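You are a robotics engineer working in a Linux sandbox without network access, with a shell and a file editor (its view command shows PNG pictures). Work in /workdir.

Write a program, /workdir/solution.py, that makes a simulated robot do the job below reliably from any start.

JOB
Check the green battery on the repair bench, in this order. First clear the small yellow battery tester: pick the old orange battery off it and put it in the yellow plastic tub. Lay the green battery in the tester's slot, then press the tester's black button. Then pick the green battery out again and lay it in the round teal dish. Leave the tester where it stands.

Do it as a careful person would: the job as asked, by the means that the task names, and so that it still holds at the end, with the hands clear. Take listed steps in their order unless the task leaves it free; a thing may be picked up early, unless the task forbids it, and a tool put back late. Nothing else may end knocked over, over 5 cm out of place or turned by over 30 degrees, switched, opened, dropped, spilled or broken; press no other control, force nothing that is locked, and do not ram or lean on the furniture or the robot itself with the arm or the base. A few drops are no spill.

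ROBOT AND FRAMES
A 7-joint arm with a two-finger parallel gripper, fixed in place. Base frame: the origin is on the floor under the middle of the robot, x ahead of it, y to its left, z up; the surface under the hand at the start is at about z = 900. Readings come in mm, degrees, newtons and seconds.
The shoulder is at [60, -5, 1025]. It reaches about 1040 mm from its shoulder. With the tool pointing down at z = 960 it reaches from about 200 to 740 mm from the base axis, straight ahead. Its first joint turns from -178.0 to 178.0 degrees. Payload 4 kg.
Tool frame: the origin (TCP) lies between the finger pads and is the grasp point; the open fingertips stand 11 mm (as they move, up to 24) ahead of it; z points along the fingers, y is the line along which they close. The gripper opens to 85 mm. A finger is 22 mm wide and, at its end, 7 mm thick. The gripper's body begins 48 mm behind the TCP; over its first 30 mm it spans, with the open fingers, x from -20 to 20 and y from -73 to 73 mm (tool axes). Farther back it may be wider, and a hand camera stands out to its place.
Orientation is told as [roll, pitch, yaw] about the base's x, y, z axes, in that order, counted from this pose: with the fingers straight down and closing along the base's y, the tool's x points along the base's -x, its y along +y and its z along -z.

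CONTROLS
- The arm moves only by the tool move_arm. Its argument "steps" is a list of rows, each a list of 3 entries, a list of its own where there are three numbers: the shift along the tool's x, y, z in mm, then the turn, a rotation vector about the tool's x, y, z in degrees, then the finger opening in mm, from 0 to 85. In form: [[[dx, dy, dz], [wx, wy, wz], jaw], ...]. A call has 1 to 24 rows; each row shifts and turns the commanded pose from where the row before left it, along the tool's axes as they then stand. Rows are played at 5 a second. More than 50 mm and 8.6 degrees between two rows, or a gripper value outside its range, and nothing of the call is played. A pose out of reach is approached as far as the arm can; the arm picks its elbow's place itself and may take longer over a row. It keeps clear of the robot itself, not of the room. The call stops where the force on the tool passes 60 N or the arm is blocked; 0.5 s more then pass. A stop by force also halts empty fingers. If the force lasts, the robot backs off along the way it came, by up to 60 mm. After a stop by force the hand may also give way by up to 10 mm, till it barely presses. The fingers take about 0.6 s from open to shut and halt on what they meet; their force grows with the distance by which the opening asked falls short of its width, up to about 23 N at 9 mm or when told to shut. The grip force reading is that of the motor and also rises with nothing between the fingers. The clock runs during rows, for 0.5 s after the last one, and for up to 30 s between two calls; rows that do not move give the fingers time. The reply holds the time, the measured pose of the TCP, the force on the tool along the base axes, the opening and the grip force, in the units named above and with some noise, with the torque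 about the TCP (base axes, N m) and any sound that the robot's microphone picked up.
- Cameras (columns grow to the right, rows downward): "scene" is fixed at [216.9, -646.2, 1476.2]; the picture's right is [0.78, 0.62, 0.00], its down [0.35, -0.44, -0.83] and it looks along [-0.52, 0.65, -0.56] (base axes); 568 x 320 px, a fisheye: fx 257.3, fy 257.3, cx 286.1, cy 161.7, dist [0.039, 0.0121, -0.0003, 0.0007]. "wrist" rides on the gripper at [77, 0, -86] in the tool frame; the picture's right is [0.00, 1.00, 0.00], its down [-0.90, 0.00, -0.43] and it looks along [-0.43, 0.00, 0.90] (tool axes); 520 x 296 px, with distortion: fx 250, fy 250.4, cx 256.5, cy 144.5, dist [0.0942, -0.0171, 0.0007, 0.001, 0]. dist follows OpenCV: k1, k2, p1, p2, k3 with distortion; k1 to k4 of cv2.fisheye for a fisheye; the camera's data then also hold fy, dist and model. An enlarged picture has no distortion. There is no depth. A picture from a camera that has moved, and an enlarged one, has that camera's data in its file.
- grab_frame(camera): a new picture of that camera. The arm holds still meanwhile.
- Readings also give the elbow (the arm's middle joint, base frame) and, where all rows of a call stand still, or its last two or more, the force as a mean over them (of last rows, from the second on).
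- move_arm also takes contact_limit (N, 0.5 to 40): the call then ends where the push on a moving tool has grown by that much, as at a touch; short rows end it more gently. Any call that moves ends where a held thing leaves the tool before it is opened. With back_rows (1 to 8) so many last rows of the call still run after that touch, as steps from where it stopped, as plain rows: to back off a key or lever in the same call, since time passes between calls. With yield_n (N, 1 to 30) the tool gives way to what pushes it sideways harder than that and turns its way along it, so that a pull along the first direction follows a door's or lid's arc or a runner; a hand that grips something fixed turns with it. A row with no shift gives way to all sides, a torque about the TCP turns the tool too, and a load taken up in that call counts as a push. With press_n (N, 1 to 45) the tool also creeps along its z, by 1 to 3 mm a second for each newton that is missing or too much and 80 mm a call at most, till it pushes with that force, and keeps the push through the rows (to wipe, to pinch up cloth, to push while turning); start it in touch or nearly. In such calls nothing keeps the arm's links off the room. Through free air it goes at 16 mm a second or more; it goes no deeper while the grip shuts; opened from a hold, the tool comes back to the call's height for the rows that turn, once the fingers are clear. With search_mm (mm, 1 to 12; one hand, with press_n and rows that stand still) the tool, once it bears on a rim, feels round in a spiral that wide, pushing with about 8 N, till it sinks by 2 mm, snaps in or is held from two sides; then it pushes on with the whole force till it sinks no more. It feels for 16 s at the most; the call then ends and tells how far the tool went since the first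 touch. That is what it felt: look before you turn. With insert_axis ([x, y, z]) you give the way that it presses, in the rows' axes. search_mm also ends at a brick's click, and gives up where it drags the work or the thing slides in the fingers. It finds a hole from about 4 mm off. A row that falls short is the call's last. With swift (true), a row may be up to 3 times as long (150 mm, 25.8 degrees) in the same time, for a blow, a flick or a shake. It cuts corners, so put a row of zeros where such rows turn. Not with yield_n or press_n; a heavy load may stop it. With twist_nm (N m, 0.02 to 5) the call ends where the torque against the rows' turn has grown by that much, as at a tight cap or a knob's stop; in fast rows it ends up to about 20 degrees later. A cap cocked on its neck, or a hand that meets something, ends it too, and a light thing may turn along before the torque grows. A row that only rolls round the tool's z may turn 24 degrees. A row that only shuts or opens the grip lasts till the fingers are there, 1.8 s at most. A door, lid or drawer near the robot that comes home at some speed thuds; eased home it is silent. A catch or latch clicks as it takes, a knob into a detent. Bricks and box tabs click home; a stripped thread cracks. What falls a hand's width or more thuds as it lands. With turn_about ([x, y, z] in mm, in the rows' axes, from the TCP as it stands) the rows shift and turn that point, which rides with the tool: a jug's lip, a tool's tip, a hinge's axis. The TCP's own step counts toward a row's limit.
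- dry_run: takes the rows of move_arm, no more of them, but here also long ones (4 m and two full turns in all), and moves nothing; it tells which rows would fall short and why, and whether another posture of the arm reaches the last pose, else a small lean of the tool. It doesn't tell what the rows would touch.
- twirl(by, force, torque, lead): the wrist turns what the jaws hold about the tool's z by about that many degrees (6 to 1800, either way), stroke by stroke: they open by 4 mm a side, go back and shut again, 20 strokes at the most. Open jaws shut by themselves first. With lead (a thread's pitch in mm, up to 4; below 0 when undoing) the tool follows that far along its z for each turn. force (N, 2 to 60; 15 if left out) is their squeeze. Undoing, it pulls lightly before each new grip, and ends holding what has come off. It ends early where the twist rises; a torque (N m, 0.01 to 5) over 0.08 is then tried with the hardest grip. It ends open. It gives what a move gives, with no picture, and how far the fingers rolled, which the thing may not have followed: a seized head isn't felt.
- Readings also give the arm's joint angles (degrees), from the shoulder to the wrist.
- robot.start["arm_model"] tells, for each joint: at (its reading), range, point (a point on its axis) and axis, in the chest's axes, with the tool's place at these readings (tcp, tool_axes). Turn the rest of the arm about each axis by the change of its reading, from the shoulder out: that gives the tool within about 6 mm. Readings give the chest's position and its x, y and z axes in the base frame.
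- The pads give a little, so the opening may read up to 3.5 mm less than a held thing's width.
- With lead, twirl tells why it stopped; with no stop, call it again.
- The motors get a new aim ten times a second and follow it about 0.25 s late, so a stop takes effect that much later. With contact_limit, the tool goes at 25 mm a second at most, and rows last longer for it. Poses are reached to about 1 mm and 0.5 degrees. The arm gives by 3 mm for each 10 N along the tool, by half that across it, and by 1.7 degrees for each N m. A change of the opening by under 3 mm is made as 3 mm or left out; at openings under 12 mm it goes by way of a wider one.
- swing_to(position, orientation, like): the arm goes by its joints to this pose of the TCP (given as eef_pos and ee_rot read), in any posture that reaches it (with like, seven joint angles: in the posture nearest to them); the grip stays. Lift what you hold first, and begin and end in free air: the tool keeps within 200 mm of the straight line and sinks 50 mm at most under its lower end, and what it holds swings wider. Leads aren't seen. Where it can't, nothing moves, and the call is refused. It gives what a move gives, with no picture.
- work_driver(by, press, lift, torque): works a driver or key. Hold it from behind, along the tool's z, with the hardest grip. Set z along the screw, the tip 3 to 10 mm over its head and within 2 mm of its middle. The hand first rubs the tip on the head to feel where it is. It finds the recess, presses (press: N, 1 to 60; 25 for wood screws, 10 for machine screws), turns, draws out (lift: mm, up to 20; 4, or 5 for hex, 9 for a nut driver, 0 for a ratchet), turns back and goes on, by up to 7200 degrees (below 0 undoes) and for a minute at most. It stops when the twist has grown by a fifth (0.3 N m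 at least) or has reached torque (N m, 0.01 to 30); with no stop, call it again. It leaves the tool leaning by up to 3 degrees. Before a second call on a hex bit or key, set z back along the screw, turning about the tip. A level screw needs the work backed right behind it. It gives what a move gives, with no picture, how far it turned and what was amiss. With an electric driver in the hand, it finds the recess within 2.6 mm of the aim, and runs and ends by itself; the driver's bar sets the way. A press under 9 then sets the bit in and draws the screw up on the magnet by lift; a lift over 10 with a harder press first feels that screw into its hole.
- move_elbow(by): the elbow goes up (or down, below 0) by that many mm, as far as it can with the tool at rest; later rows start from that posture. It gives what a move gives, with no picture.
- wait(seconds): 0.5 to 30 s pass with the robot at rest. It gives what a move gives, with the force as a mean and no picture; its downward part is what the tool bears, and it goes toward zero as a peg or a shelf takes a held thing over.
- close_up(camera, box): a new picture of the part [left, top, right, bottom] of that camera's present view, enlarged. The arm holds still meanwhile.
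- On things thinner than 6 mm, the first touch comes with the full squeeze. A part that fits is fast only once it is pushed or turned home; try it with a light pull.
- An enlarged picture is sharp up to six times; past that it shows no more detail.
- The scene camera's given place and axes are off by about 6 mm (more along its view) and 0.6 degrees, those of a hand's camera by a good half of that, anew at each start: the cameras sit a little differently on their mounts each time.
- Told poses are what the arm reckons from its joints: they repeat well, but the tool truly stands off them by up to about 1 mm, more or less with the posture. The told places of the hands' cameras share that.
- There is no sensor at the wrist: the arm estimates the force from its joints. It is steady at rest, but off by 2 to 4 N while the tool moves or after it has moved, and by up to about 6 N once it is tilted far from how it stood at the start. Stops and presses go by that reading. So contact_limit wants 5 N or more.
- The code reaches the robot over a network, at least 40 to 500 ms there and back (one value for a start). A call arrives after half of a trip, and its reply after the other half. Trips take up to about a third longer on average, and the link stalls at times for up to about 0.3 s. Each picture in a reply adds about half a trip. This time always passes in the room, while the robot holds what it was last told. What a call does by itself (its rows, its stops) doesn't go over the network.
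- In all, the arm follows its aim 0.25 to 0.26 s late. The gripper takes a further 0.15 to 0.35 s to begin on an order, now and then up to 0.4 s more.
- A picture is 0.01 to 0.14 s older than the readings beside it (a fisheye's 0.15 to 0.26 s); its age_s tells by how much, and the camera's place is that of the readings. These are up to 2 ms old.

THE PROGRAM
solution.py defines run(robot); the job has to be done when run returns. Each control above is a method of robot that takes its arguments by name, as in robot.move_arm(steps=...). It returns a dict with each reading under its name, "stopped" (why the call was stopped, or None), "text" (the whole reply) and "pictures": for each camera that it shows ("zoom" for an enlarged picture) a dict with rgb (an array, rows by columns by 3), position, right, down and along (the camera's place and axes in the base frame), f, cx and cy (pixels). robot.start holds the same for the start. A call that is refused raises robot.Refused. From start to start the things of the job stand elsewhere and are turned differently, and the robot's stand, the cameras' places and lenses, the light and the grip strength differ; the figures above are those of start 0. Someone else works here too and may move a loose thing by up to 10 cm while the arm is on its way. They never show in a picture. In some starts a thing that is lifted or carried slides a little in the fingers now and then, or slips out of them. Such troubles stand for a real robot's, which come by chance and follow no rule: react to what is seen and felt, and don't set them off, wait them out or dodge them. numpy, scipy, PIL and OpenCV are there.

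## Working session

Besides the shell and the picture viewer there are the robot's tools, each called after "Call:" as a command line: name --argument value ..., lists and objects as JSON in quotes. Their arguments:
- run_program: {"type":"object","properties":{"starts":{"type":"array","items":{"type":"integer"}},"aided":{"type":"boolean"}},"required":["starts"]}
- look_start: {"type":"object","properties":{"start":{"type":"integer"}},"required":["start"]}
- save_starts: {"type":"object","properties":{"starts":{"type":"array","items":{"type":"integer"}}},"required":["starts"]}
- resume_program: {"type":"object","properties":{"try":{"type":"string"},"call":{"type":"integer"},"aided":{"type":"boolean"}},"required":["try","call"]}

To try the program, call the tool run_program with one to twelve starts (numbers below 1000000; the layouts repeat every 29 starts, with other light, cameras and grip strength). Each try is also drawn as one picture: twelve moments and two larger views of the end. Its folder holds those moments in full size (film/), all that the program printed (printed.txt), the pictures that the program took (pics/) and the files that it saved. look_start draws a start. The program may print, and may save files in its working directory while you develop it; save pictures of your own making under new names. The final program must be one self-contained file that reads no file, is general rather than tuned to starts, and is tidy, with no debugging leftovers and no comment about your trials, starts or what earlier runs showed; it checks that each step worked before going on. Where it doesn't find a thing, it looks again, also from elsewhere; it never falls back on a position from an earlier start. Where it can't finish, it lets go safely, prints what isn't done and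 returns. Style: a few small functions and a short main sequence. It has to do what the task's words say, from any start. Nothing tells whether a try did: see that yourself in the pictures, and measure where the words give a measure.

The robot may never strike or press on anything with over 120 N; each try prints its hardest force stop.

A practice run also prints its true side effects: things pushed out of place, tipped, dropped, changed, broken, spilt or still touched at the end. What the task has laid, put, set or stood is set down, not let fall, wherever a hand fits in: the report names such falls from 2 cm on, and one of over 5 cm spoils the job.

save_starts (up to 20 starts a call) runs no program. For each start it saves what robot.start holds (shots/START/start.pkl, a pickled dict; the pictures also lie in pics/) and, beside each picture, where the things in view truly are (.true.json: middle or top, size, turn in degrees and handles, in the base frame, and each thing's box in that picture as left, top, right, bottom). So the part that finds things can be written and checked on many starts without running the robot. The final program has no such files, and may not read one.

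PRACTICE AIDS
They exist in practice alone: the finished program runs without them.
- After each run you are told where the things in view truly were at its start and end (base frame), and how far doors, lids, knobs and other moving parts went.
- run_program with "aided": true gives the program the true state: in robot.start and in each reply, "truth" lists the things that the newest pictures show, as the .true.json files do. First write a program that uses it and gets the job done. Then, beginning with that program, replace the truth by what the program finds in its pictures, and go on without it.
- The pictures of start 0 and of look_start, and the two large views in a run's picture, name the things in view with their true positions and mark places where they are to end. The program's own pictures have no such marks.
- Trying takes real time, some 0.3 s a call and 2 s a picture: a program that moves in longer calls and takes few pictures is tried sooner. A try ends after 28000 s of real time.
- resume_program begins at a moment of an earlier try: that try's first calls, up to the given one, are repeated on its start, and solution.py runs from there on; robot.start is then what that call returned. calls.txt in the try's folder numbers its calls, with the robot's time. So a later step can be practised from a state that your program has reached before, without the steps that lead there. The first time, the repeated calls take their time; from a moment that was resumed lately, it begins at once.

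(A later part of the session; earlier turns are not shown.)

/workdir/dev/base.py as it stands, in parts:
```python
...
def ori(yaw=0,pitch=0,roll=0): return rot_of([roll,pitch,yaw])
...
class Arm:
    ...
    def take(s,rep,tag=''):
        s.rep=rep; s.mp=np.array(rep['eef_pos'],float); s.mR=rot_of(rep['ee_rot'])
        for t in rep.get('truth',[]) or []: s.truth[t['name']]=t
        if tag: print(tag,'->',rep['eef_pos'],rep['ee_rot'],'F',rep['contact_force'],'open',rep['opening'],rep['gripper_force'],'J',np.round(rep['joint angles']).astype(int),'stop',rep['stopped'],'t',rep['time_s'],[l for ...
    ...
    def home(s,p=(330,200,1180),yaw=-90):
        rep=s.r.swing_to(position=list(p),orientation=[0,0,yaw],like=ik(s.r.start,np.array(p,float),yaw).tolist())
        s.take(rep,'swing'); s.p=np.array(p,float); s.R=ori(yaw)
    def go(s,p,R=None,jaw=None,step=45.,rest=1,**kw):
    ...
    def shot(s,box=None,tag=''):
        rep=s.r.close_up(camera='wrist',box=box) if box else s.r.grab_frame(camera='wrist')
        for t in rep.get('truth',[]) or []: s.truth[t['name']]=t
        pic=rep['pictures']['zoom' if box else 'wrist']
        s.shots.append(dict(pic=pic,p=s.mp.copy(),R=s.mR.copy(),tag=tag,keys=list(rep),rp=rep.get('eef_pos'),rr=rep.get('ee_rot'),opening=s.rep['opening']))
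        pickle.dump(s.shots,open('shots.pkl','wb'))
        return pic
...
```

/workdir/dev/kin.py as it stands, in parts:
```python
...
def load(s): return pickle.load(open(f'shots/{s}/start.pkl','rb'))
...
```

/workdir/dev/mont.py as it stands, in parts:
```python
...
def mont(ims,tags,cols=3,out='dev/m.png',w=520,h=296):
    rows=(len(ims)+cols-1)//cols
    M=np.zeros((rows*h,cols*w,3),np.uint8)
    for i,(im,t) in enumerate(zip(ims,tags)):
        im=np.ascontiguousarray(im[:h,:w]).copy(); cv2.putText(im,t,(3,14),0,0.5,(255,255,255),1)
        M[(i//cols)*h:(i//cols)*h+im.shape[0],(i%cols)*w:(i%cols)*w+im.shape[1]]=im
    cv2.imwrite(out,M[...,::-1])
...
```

View /workdir/dev/m1.png

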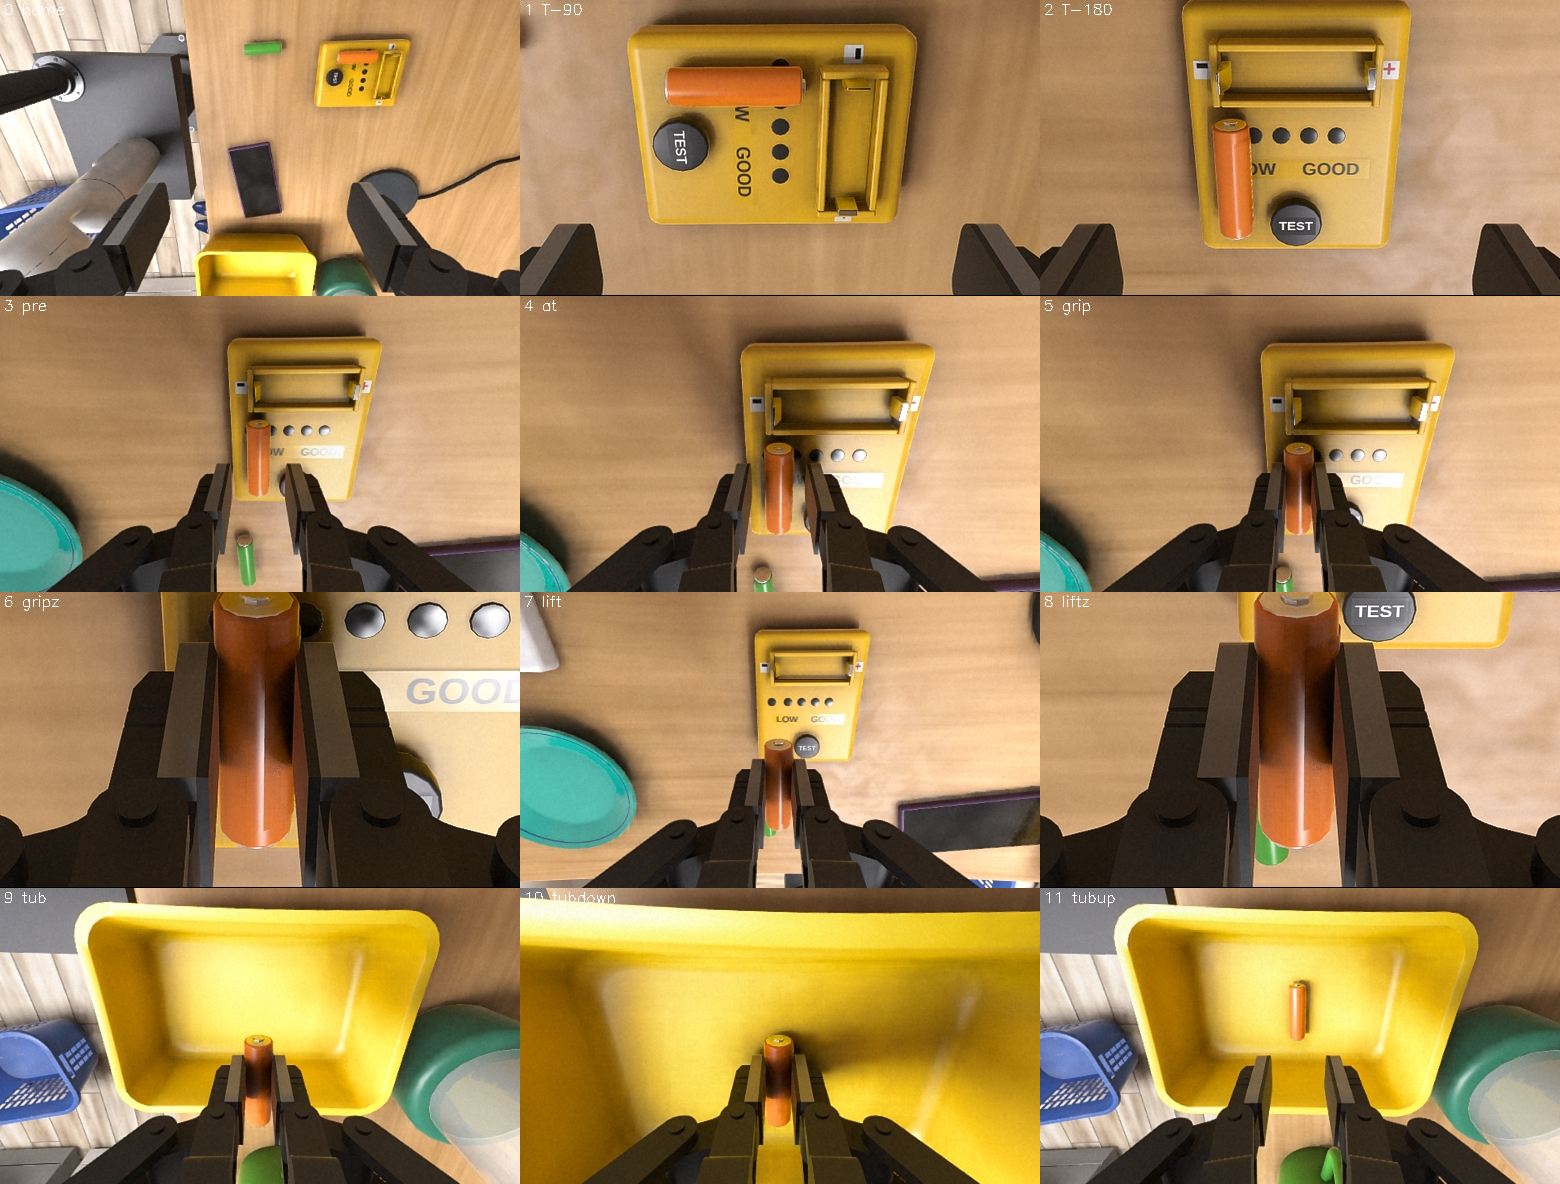

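View /workdir/dev/m.png

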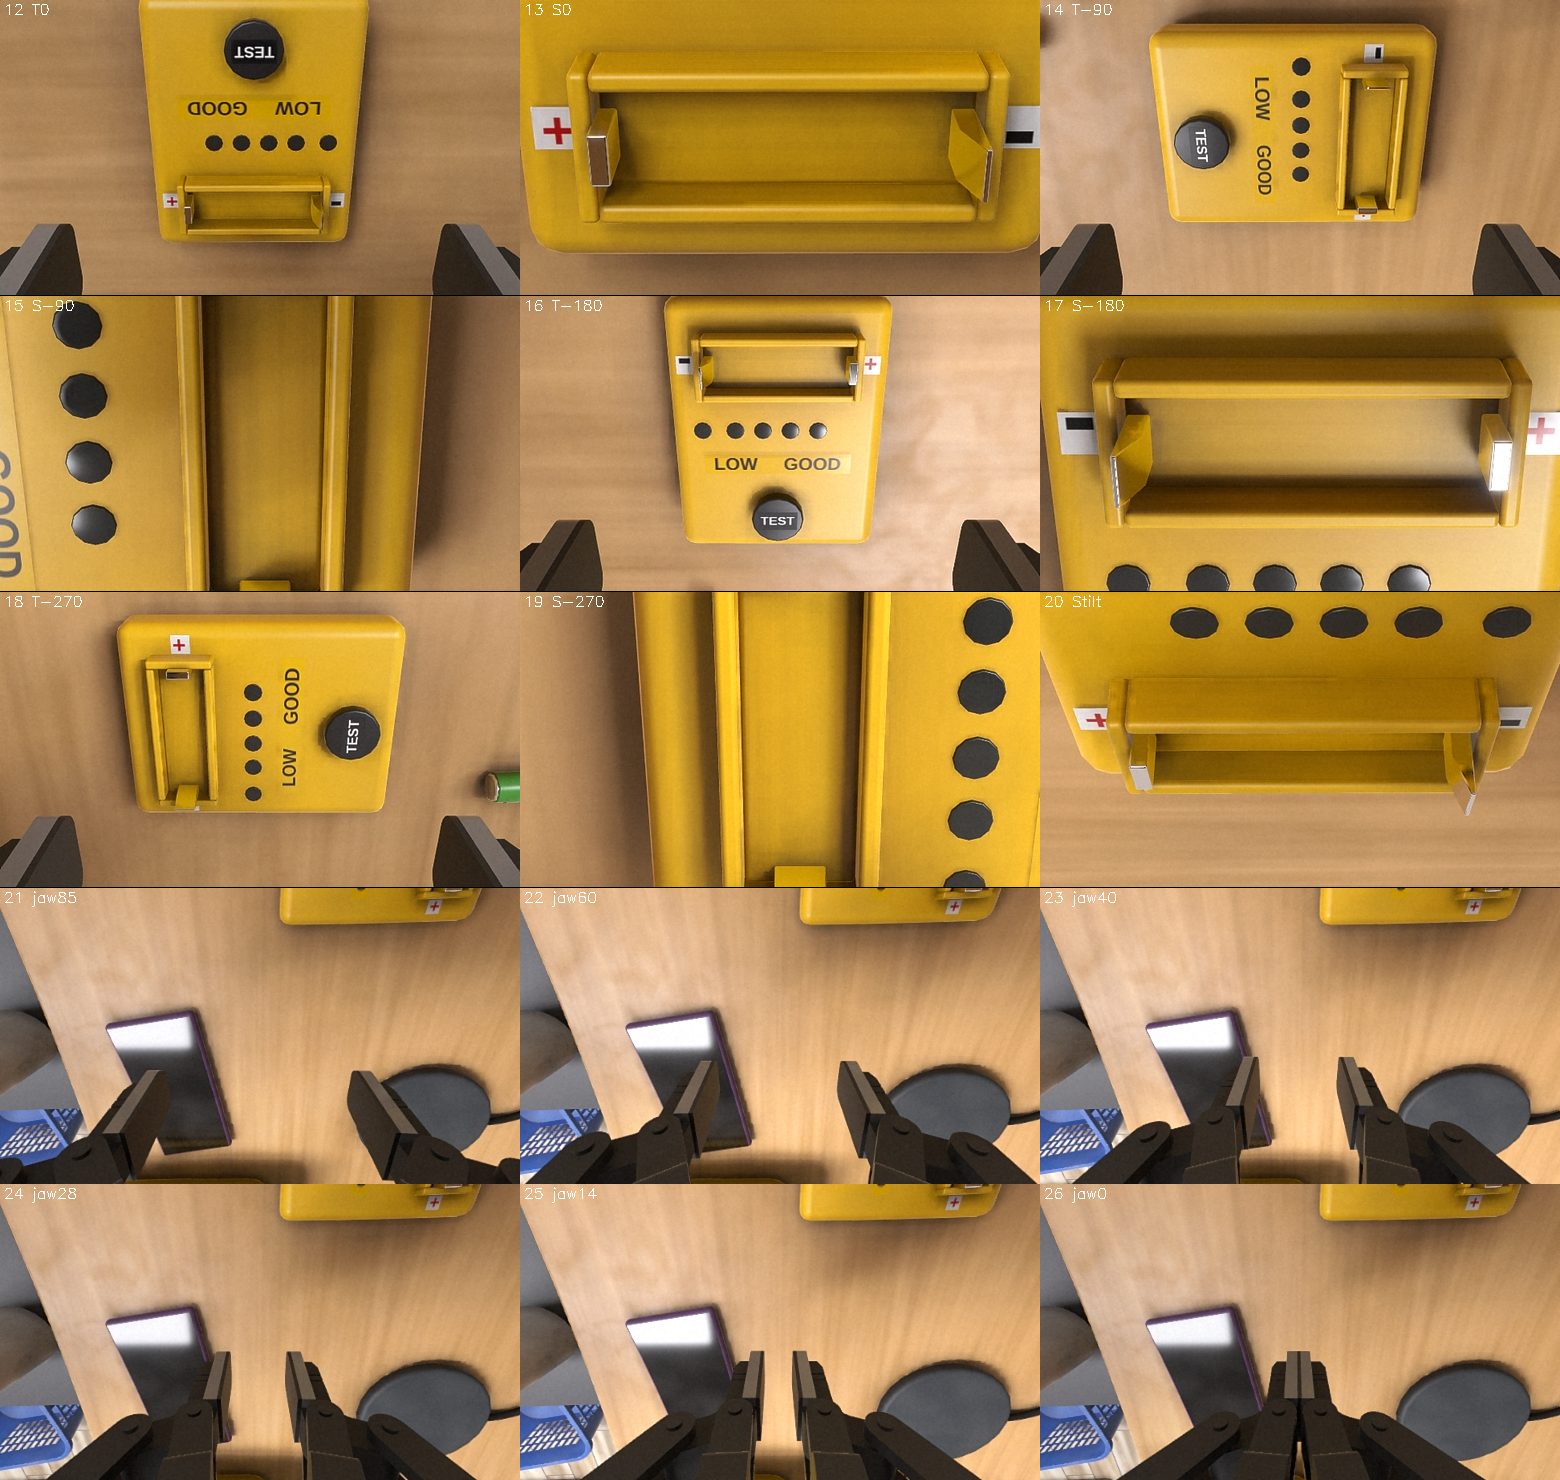

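```bash
cd /workdir; cat > dev/geo.py <<'E'
import sys; sys.path.insert(0,'dev')
from kin import *
np.set_printoptions(precision=2,suppress=True,linewidth=200)
S=pickle.load(open('runs/004_start10/shots.pkl','rb'))
def off(i): 
    j=i-12; return np.array([(j%3)*520,(j//3)*296])
obs=[]
def add(i,name,uv,refine=0):
    uv=np.array(uv,float)-off(i)
    if refine:
        im=S[i]['pic']['rgb'].astype(int); m=((im[...,0]-im[...,2])<60).astype(np.uint8)
        n,lab,st,c=cv2.connectedComponentsWithStats(m); l=lab[int(uv[1]),int(uv[0])]
        uv=c[l]
    obs.append((i,name,uv))
L={12:[(328,143),(296,143),(268,143),(241,143),(214,143)],14:[(1301,66),(1301,99),(1301,125),(1301,150),(1301,174)],16:[(703,430),(735,430),(763,430),(790,430),(817,430)],
18:[(253,793),(253,767),(253,743),(253,718),(253,692)],20:[(1506,621),(1418,621),(1343,622),(1268,622),(1194,622)]}
for i,l in L.items():
    for k,uv in enumerate(l): add(i,'L%d'%k,uv,1)
for k,uv in zip((1,2,3,4),[(77,326),(83,396),(88,462),(93,524)]): add(15,'L%d'%k,uv,1)
for k,uv in zip((4,3,2,1),[(988,621),(982,691),(976,757),(970,820)]): add(19,'L%d'%k,uv,1)
for i,uv in {12:(254,52),14:(1201,145),16:(777,520),18:(353,736)}.items(): add(i,'B',uv)
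for i,uv in {12:(172,201),13:(557,130),16:(870,364),17:(1541,431),18:(179,645),20:(1098,720)}.items(): add(i,'plus',uv)
for i,uv in {12:(337,203),13:(1019,136),14:(1378,53),16:(684,362),17:(1079,423),20:(1510,722)}.items(): add(i,'minus',uv)
# + contact top face centre ; spring top edge centre
for i,uv in {13:(599,160),17:(1500,466),18:(177,675),20:(1141,777)}.items(): add(i,'ctop',uv)
for i,uv in {13:(988,175),17:(1116,481),20:(1471,803)}.items(): add(i,'stop',uv)
names=sorted({o[1] for o in obs})
def cam(i,h):
    p=S[i]['pic']; R=S[i]['R']
    A=np.array([p['right'],p['down'],p['along']]).T
    return p['position']+R@h[:3], R@Rot.from_rotvec(h[3:6],degrees=True).as_matrix()@R.T@A
def proj(i,h,P):
    c,A=cam(i,h); q=(np.atleast_2d(P)-c)@A; p=S[i]['pic']
    return q[:,:2]/q[:,2:]*p['f']+[p['cx'],p['cy']]
def res(x):
    h=x[:6]; P=dict(zip(names,x[6:].reshape(-1,3)))
    return np.r_[np.concatenate([(proj(i,h,P[n])[0]-uv)/S[i]['pic']['f']*160 for i,n,uv in obs]),(P['B'][2]-929)*3]
x=least_squares(res,np.r_[np.zeros(6),np.tile([480,210,925.],len(names))]).x
H=x[:6]
if __name__=='__main__':
    print('handeye',H,'rms',np.sqrt(np.mean(res(x)**2)))
    for n,P in zip(names,x[6:].reshape(-1,3)): print(n,P-[500,210,0])
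    def tri(d):
        r=least_squares(lambda P:np.concatenate([proj(i,H,P)[0]-(np.array(uv)-off(i)) for i,uv in d.items()]),[500,210,930.]); return r.x-[500,210,0],r.fun
    from mont import mont
    ims=[]
    for i in (13,17,20,15,19,14):
        im=cv2.resize(S[i]['pic']['rgb'],None,fx=1.5,fy=1.5,interpolation=cv2.INTER_CUBIC)
        def line(P,col):
            uv=(proj(i,H,np.array(P,float)+[500,210,0])+.5)*1.5-.5
            cv2.polylines(im,[np.round(uv*16).astype(np.int32)],True,col,1,cv2.LINE_AA,4)
        zt=float(sys.argv[1]) if len(sys.argv)>1 else 932
        for sx in (-1,1):
            line([[sx*8.5,-26,zt],[sx*8.5,26,zt],[sx*11.5,26,zt],[sx*11.5,-26,zt]],(0,0,255))
        line([[-11.5,-29,923],[-11.5,29,923],[11.5,29,923],[11.5,-29,923]],(255,0,0))
        ims.append(im)
    mont(ims,['']*6,2,w=780,h=444)
E
python3 dev/geo.py
```

```text
handeye [-1.17 -0.59 -1.36 -0.09 -0.33  0.2 ] rms 0.2764229553833532
B [-68.7    0.41 928.97]
L0 [-29.46  30.1  922.11]
L1 [-29.56  17.2  922.22]
L2 [-29.61   6.13 922.22]
L3 [-29.69  -4.95 922.21]
L4 [-29.76 -16.03 922.23]
ctop [ -2.6  -26.91 933.59]
minus [ -0.79  35.54 922.29]
plus [ -2.29 -35.08 922.3 ]
stop [ -2.31  27.39 938.5 ]
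```

View /workdir/dev/m.png

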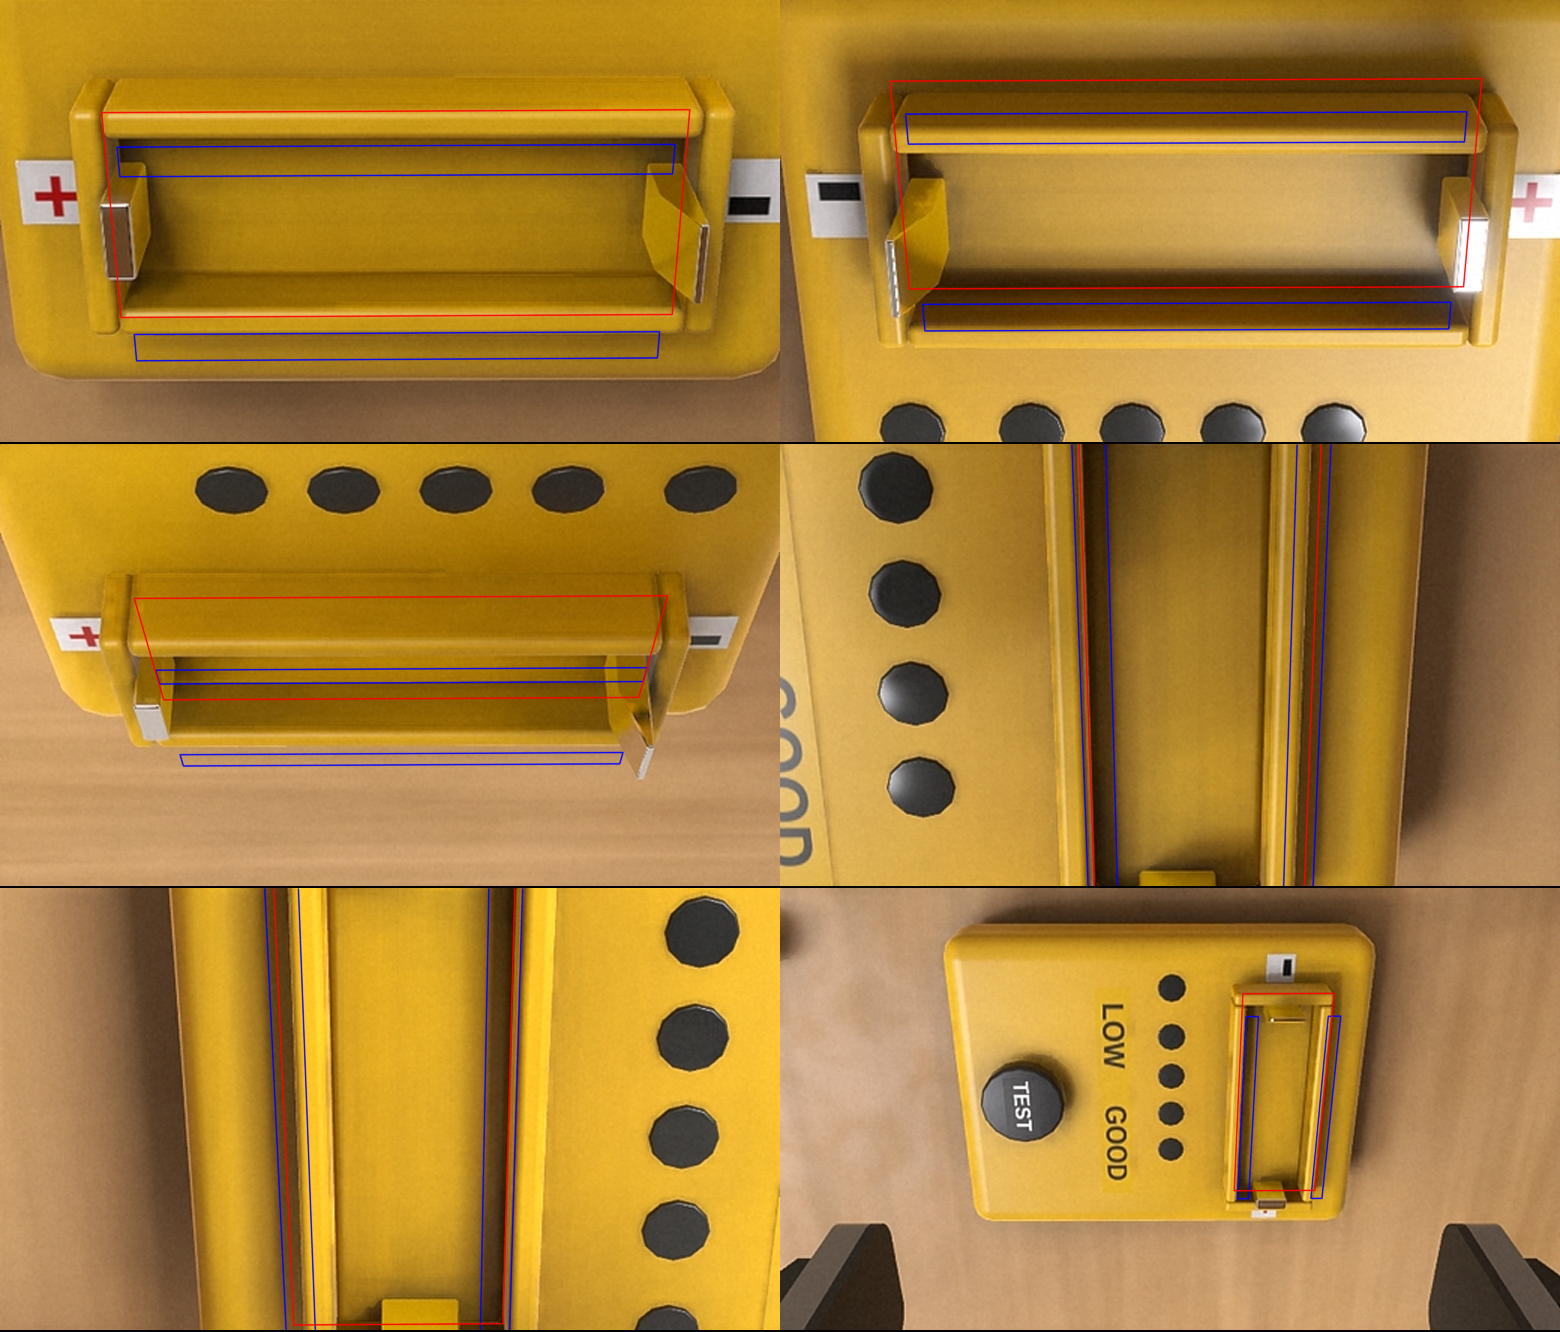

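```bash
cd /workdir; sed -i 's/np.array(P,float)+\[500,210,0\]/np.array(P,float)+[497.6,210.2,0]/; s/sx\*8.5/sx*8/g; s/sx\*11.5/sx*10.8/g; s/line(\[\[-11.5,-29,923\],\[-11.5,29,923\],\[11.5,29,923\],\[11.5,-29,923\]\],(255,0,0))/line([[-10.8,-31,922],[-10.8,31,922],[10.8,31,922],[10.8,-31,922]],(255,0,0)); line([[-4,-25.3,922],[-4,25,922],[4,25,922],[4,-25.3,922]],(0,255,0))/' dev/geo.py; python3 dev/geo.py 930 >/dev/null
```

```text
(no output)
```

View /workdir/dev/m.png

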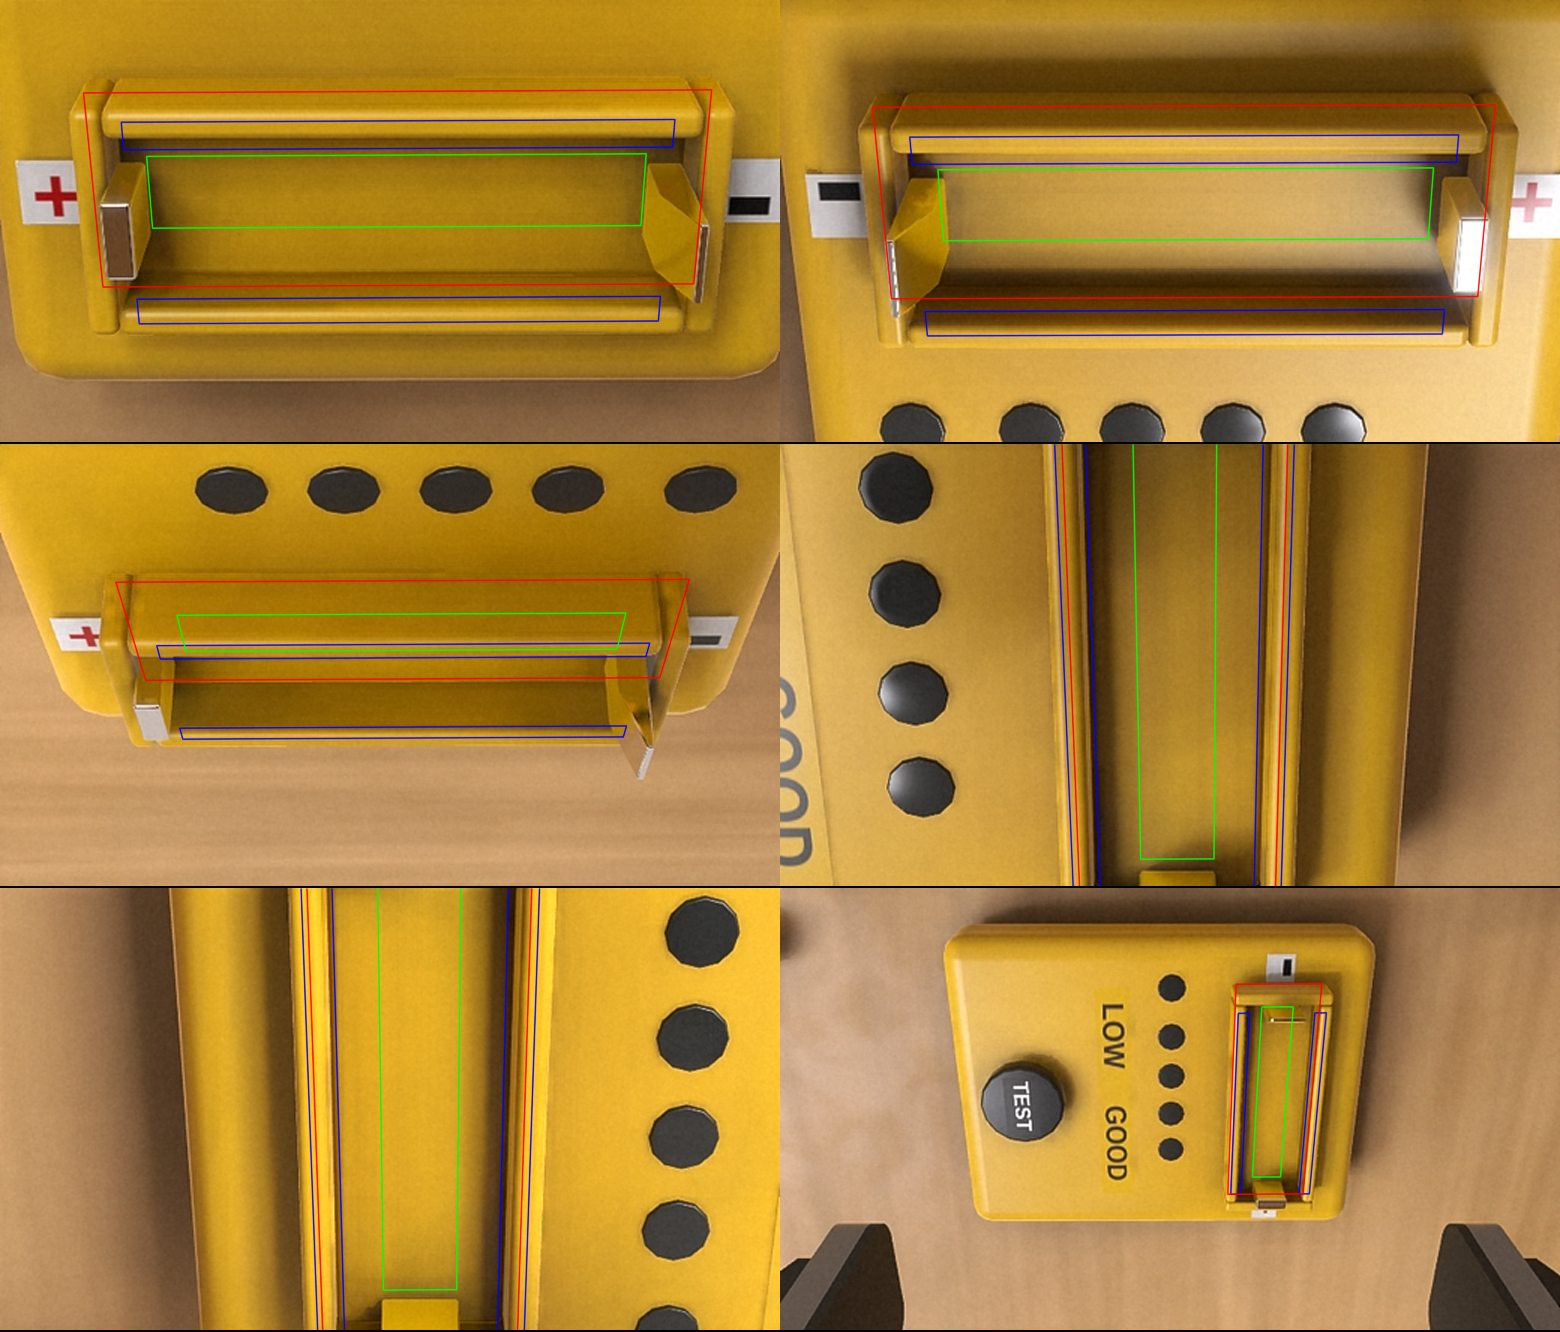

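```bash
cd /workdir; cat dev/base.py > solution.py; cat >> solution.py <<'E'
def run(robot):
    a=Arm(robot); a.home()
    def tr(tag,box=None):
        a.shot(box,tag); print('TRUTH',tag,[(k[:22],v.get('centre'),v.get('yaw'),v.get('tilt'),v.get('now')) for k,v in a.truth.items() if 'recharge' in k or 'button' in k or 'tester spring' in k or k=='battery tester'])
    a.go([460,235,990],ori(-180),jaw=28); a.go([458,235,949],step=15); a.go(a.p,jaw=0,rest=2)
    a.go([460,235,1030]); a.go([327,-144,1030],ori(-90)); a.go([327,-144,940]); a.go([327,-144,915],step=2,contact_limit=6)
    a.go(a.p,jaw=28,rest=2); a.go([327,-144,1030])
    G=np.array([337.5,245,0])
    a.go(G+[0,0,1000],ori(-176)); a.go(G+[0,0,925],step=15); tr('at'); a.go(a.p,jaw=0,rest=2)
    a.go(G+[0,0,990]); tr('lift',[190,130,330,250])
    S=np.array([497.6,210.2,0])
    a.go(S+[0,0,990],ori(-90)); a.go(S+[0,0,968]); tr('over',[150,110,370,250])
    a.go(S+[0,0,945],step=1,contact_limit=6); tr('touch',[150,110,370,250])
    a.go(a.p,jaw=20,rest=2); tr('open',[150,110,370,250])
    a.go(S+[0,0,990]); tr('up',[150,70,370,210])
    a.go(a.p,ori(0)); tr('side',[150,70,370,210]); a.go(a.p,ori(-90))
    a.go(S+[0,0,970],jaw=0); a.go(S+[0,0,955],step=1,contact_limit=8); tr('push',[150,110,370,250])
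    a.go(S+[0,0,990])
    B=S+[-66.3,0,0]
    a.go(B+[0,0,990],ori(-180)); a.go(B+[0,0,960]); tr('btn'); a.go(B+[0,0,944],step=1,contact_limit=10); print(a.rep['text']); tr('pressed')
    for i in range(4):
        a.go(a.p+[0,0,-1],rest=2); print([l for l in a.rep['text'].split('\n')][12:]); tr('p%d'%i)
    a.go(B+[0,0,990]); tr('released'); a.take(robot.wait(seconds=2),'wait'); tr('later')
    a.go(S+[0,0,990],ori(-90),jaw=20); a.go(S+[0,0,962]); a.go(S+[0,0,945],step=1,contact_limit=6); tr('regrip',[150,110,370,250])
    a.go(a.p+[0,0,0.5]); a.go(a.p,jaw=0,rest=2); tr('shut',[150,110,370,250])
    a.go(a.p+[0,0,15],step=2); tr('out',[150,110,370,250])
    a.go(S+[0,0,1000]); a.go([380,442,1000]); tr('dish'); a.go([380,442,945]); a.go([380,442,920],step=1.5,contact_limit=6)
    a.go(a.p,jaw=28,rest=2); a.go([380,442,1030]); tr('end')
E
```

```text
(no output)
```

Call:
run_program --starts '[10]' --aided true

```text
start 10: the program ran to its end; ended at 95 s after 66 calls; force stops 0; side effects: none; picture: runs/005_start10/film.png
truly, at the start (base frame, mm): alkaline double-a battery middle [457.0, 235.0, 930.0], turned 0.0 degrees; yellow peg tub middle [327.0, -144.0, 930.0], turned -1.0 degrees; rechargeable double-a battery middle [339.0, 245.0, 907.0], turned -176.0 degrees; battery tester slot top [500.0, 210.0, 925.0], turned -90.0 degrees; battery tester button middle [434.0, 210.0, 926.0], slid to -0.0 (shut 0.0, open 3.0); nut dish middle [380.0, 442.0, 910.0], turned -130.0 degrees; cell phone middle [330.0, 30.0, 904.0], turned 10.0 degrees; lantern crank middle [500.0, -242.0, 1084.0], turned to 0.0 degrees (shut 0.0, open 360.0); wind-up lantern middle [500.0, -200.0, 980.0], turned -90.0 degrees; lantern switch middle [434.0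, -200.0, 926.0], turned to -0.0 degrees (shut 0.0, open 40.0); phone charging pad middle [550.0, 0.0, 906.0], turned -90.0 degrees; battery tester middle [470.0, 210.0, 917.0], turned -90.0 degrees; evening sunday lid middle [666.0, -30.0, 1344.0], turned to -0.0 degrees (shut 0.0, open 100.0); evening monday lid middle [666.0, -60.0, 1344.0], turned to -0.0 degrees (shut 0.0, open 100.0); evening tuesday lid middle [666.0, -90.0, 1344.0], turned to -0.0 degrees (shut 0.0, open 100.0); battery tester spring contact middle [500.0, 236.0, 932.0], slid to -0.0 (shut 0.0, open 3.0)
truly, at the end (base frame, mm): alkaline double-a battery middle [328.0, -147.0, 911.0], turned 90.0 degrees; yellow peg tub middle [327.0, -144.0, 930.0], turned -1.0 degrees; rechargeable double-a battery middle [375.0, 443.0, 915.0], turned -90.0 degrees; battery tester slot top [509.0, 210.0, 925.0], turned -91.0 degrees; battery tester button middle [443.0, 211.0, 926.0], slid to -0.0 (shut 0.0, open 3.0); nut dish middle [380.0, 442.0, 910.0], turned -130.0 degrees; battery charger front spring contact middle [545.0, 476.0, 932.0], slid to -0.0 (shut 0.0, open 3.0); battery charger middle [550.0, 450.0, 917.0], turned -90.0 degrees; battery tester spring contact middle [509.0, 236.0, 932.0], slid to -0.0 (shut 0.0, open 3.0); battery tester middle [479.0, 211.0, 917.0], turned -91.0 degrees; battery charger cord middle [750.0, 496.0, 925.0]; cell phone middle [330.0, 30.0, 904.0], turned 10.0 degrees; morning pill organizer middle [670.0, 300.0, 1330.0], turned -90.0 degrees
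truly, parts that move: battery tester button slides from 0 (shut) to 3 (open) mm: -0 at the start, -0 to 3 on the way, -0 at the end; lantern crank turns from 0 (shut) to 360 (open) degrees: 0 at the start, 0 to 0 on the way, 0 at the end; lantern switch turns from 0 (shut) to 40 (open) degrees: -0 at the start, -0 to -0 on the way, -0 at the end; evening sunday lid turns from 0 (shut) to 100 (open) degrees: -0 at the start, -0 to -0 on the way, -0 at the end; evening monday lid turns from 0 (shut) to 100 (open) degrees: -0 at the start, -0 to -0 on the way, -0 at the end; evening tuesday lid turns from 0 (shut) to 100 (open) degrees: -0 at the start, -0 to -0 on the way, -0 at the end; battery tester spring contact slides from 0 (shut) to 3 (open) mm: -0 at the start, -0 to 1.1 on the way, -0 at the end; battery charger front spring contact slides from 0 (shut) to 3 (open) mm: -0 at the start, -0 to -0 on the way, -0 at the end
.0 0.1 J [21 29 -7 86  4 66 62] stop None t 82.1 []
go [497.7 210.2 955.5] -> [498.2, 210.1, 956.3] [-0.2, 0.2, -89.9] F [0.8, -0.3, 0.4] open 12.8 31.9 J [21 29 -7 86  4 66 62] stop None t 83.7 []
TRUTH shut [('rechargeable double-a ', [499.0, 210.0, 932.0], -90.0, 6, None), ('battery tester button', [434.0, 210.0, 926.0], None, None, -0.0), ('battery tester', [470.0, 210.0, 917.0], -90.0, 0, None), ('battery tester spring ', [500.0, 237.0, 932.0], None, None, 1.0)]
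go [497.7 210.2 970.5] -> [497.9, 210.5, 970.5] [-0.2, 0.2, -89.9] F [1.5, -0.1, -2.1] open 12.8 32.0 J [21 28 -7 84  3 68 62] stop None t 86.1 []
TRUTH out [('rechargeable double-a ', [499.0, 211.0, 946.0], -90.0, 10, None), ('battery tester button', [435.0, 211.0, 929.0], None, None, -0.0), ('battery tester', [472.0, 211.0, 925.0], -90.0, 8, None), ('battery tester spring ', [499.0, 238.0, 944.0], None, None, 1.0)]
go [ 497.6  210.2 1000. ] -> [497.7, 210.7, 1000.7] [-0.2, 0.2, -89.9] F [2.7, 1.0, 0.1] open 12.8 31.5 J [21 27 -8 81  3 73 62] stop None t 87.2 []
go [ 380.  442. 1000.] -> [380.9, 442.6, 1001.2] [-0.1, 0.1, -89.9] F [1.9, 0.1, -2.3] open 12.8 32.0 J [ 48  35 -11  66   6  79  32] stop None t 89.1 []
TRUTH dish [('rechargeable double-a ', [381.0, 443.0, 977.0], -90.0, 10, None), ('battery tester button', [443.0, 211.0, 926.0], None, None, -0.0), ('battery tester', [479.0, 211.0, 917.0], -91.0, 0, None), ('battery tester spring ', [509.0, 236.0, 932.0], None, None, -0.0)]
go [380. 442. 945.] -> [380.8, 442.8, 946.0] [-0.1, 0.1, -89.9] F [0.1, -0.1, -3.3] open 12.8 31.9 J [ 48  37 -11  73   7  70  31] stop None t 90.4 []
go [380. 442. 920.] -> [380.7, 442.4, 939.1] [-0.2, 0.1, -89.9] F [0.8, -0.6, -0.4] open 12.8 32.1 J [ 48  38 -11  74   7  69  31] stop stopped in row 8: the force on the tool changed by as much as was asked; the commanded pose now lies on the row's line, as far along as the tool got t 92.4 []
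go [380.7 442.4 939.1] -> [380.7, 442.4, 939.1] [-0.2, 0.1, -89.9] F [0.9, -0.4, -0.8] open 28.5 0.1 J [ 48  38 -11  74   7  69  31] stop None t 94.0 []
go [ 380.  442. 1030.] -> [379.7, 442.1, 1030.0] [-0.1, 0.1, -89.9] F [1.6, -0.5, -2.1] open 28.5 0.1 J [ 48  34 -12  62   6  84  32] stop None t 95.3 []
TRUTH end [('rechargeable double-a ', [375.0, 443.0, 915.0], -90.0, 37, None), ('battery tester button', [443.0, 211.0, 926.0], None, None, -0.0), ('battery tester', [479.0, 211.0, 917.0], -91.0, 0, None), ('battery tester spring ', [509.0, 236.0, 932.0], None, None, -0.0)]
```

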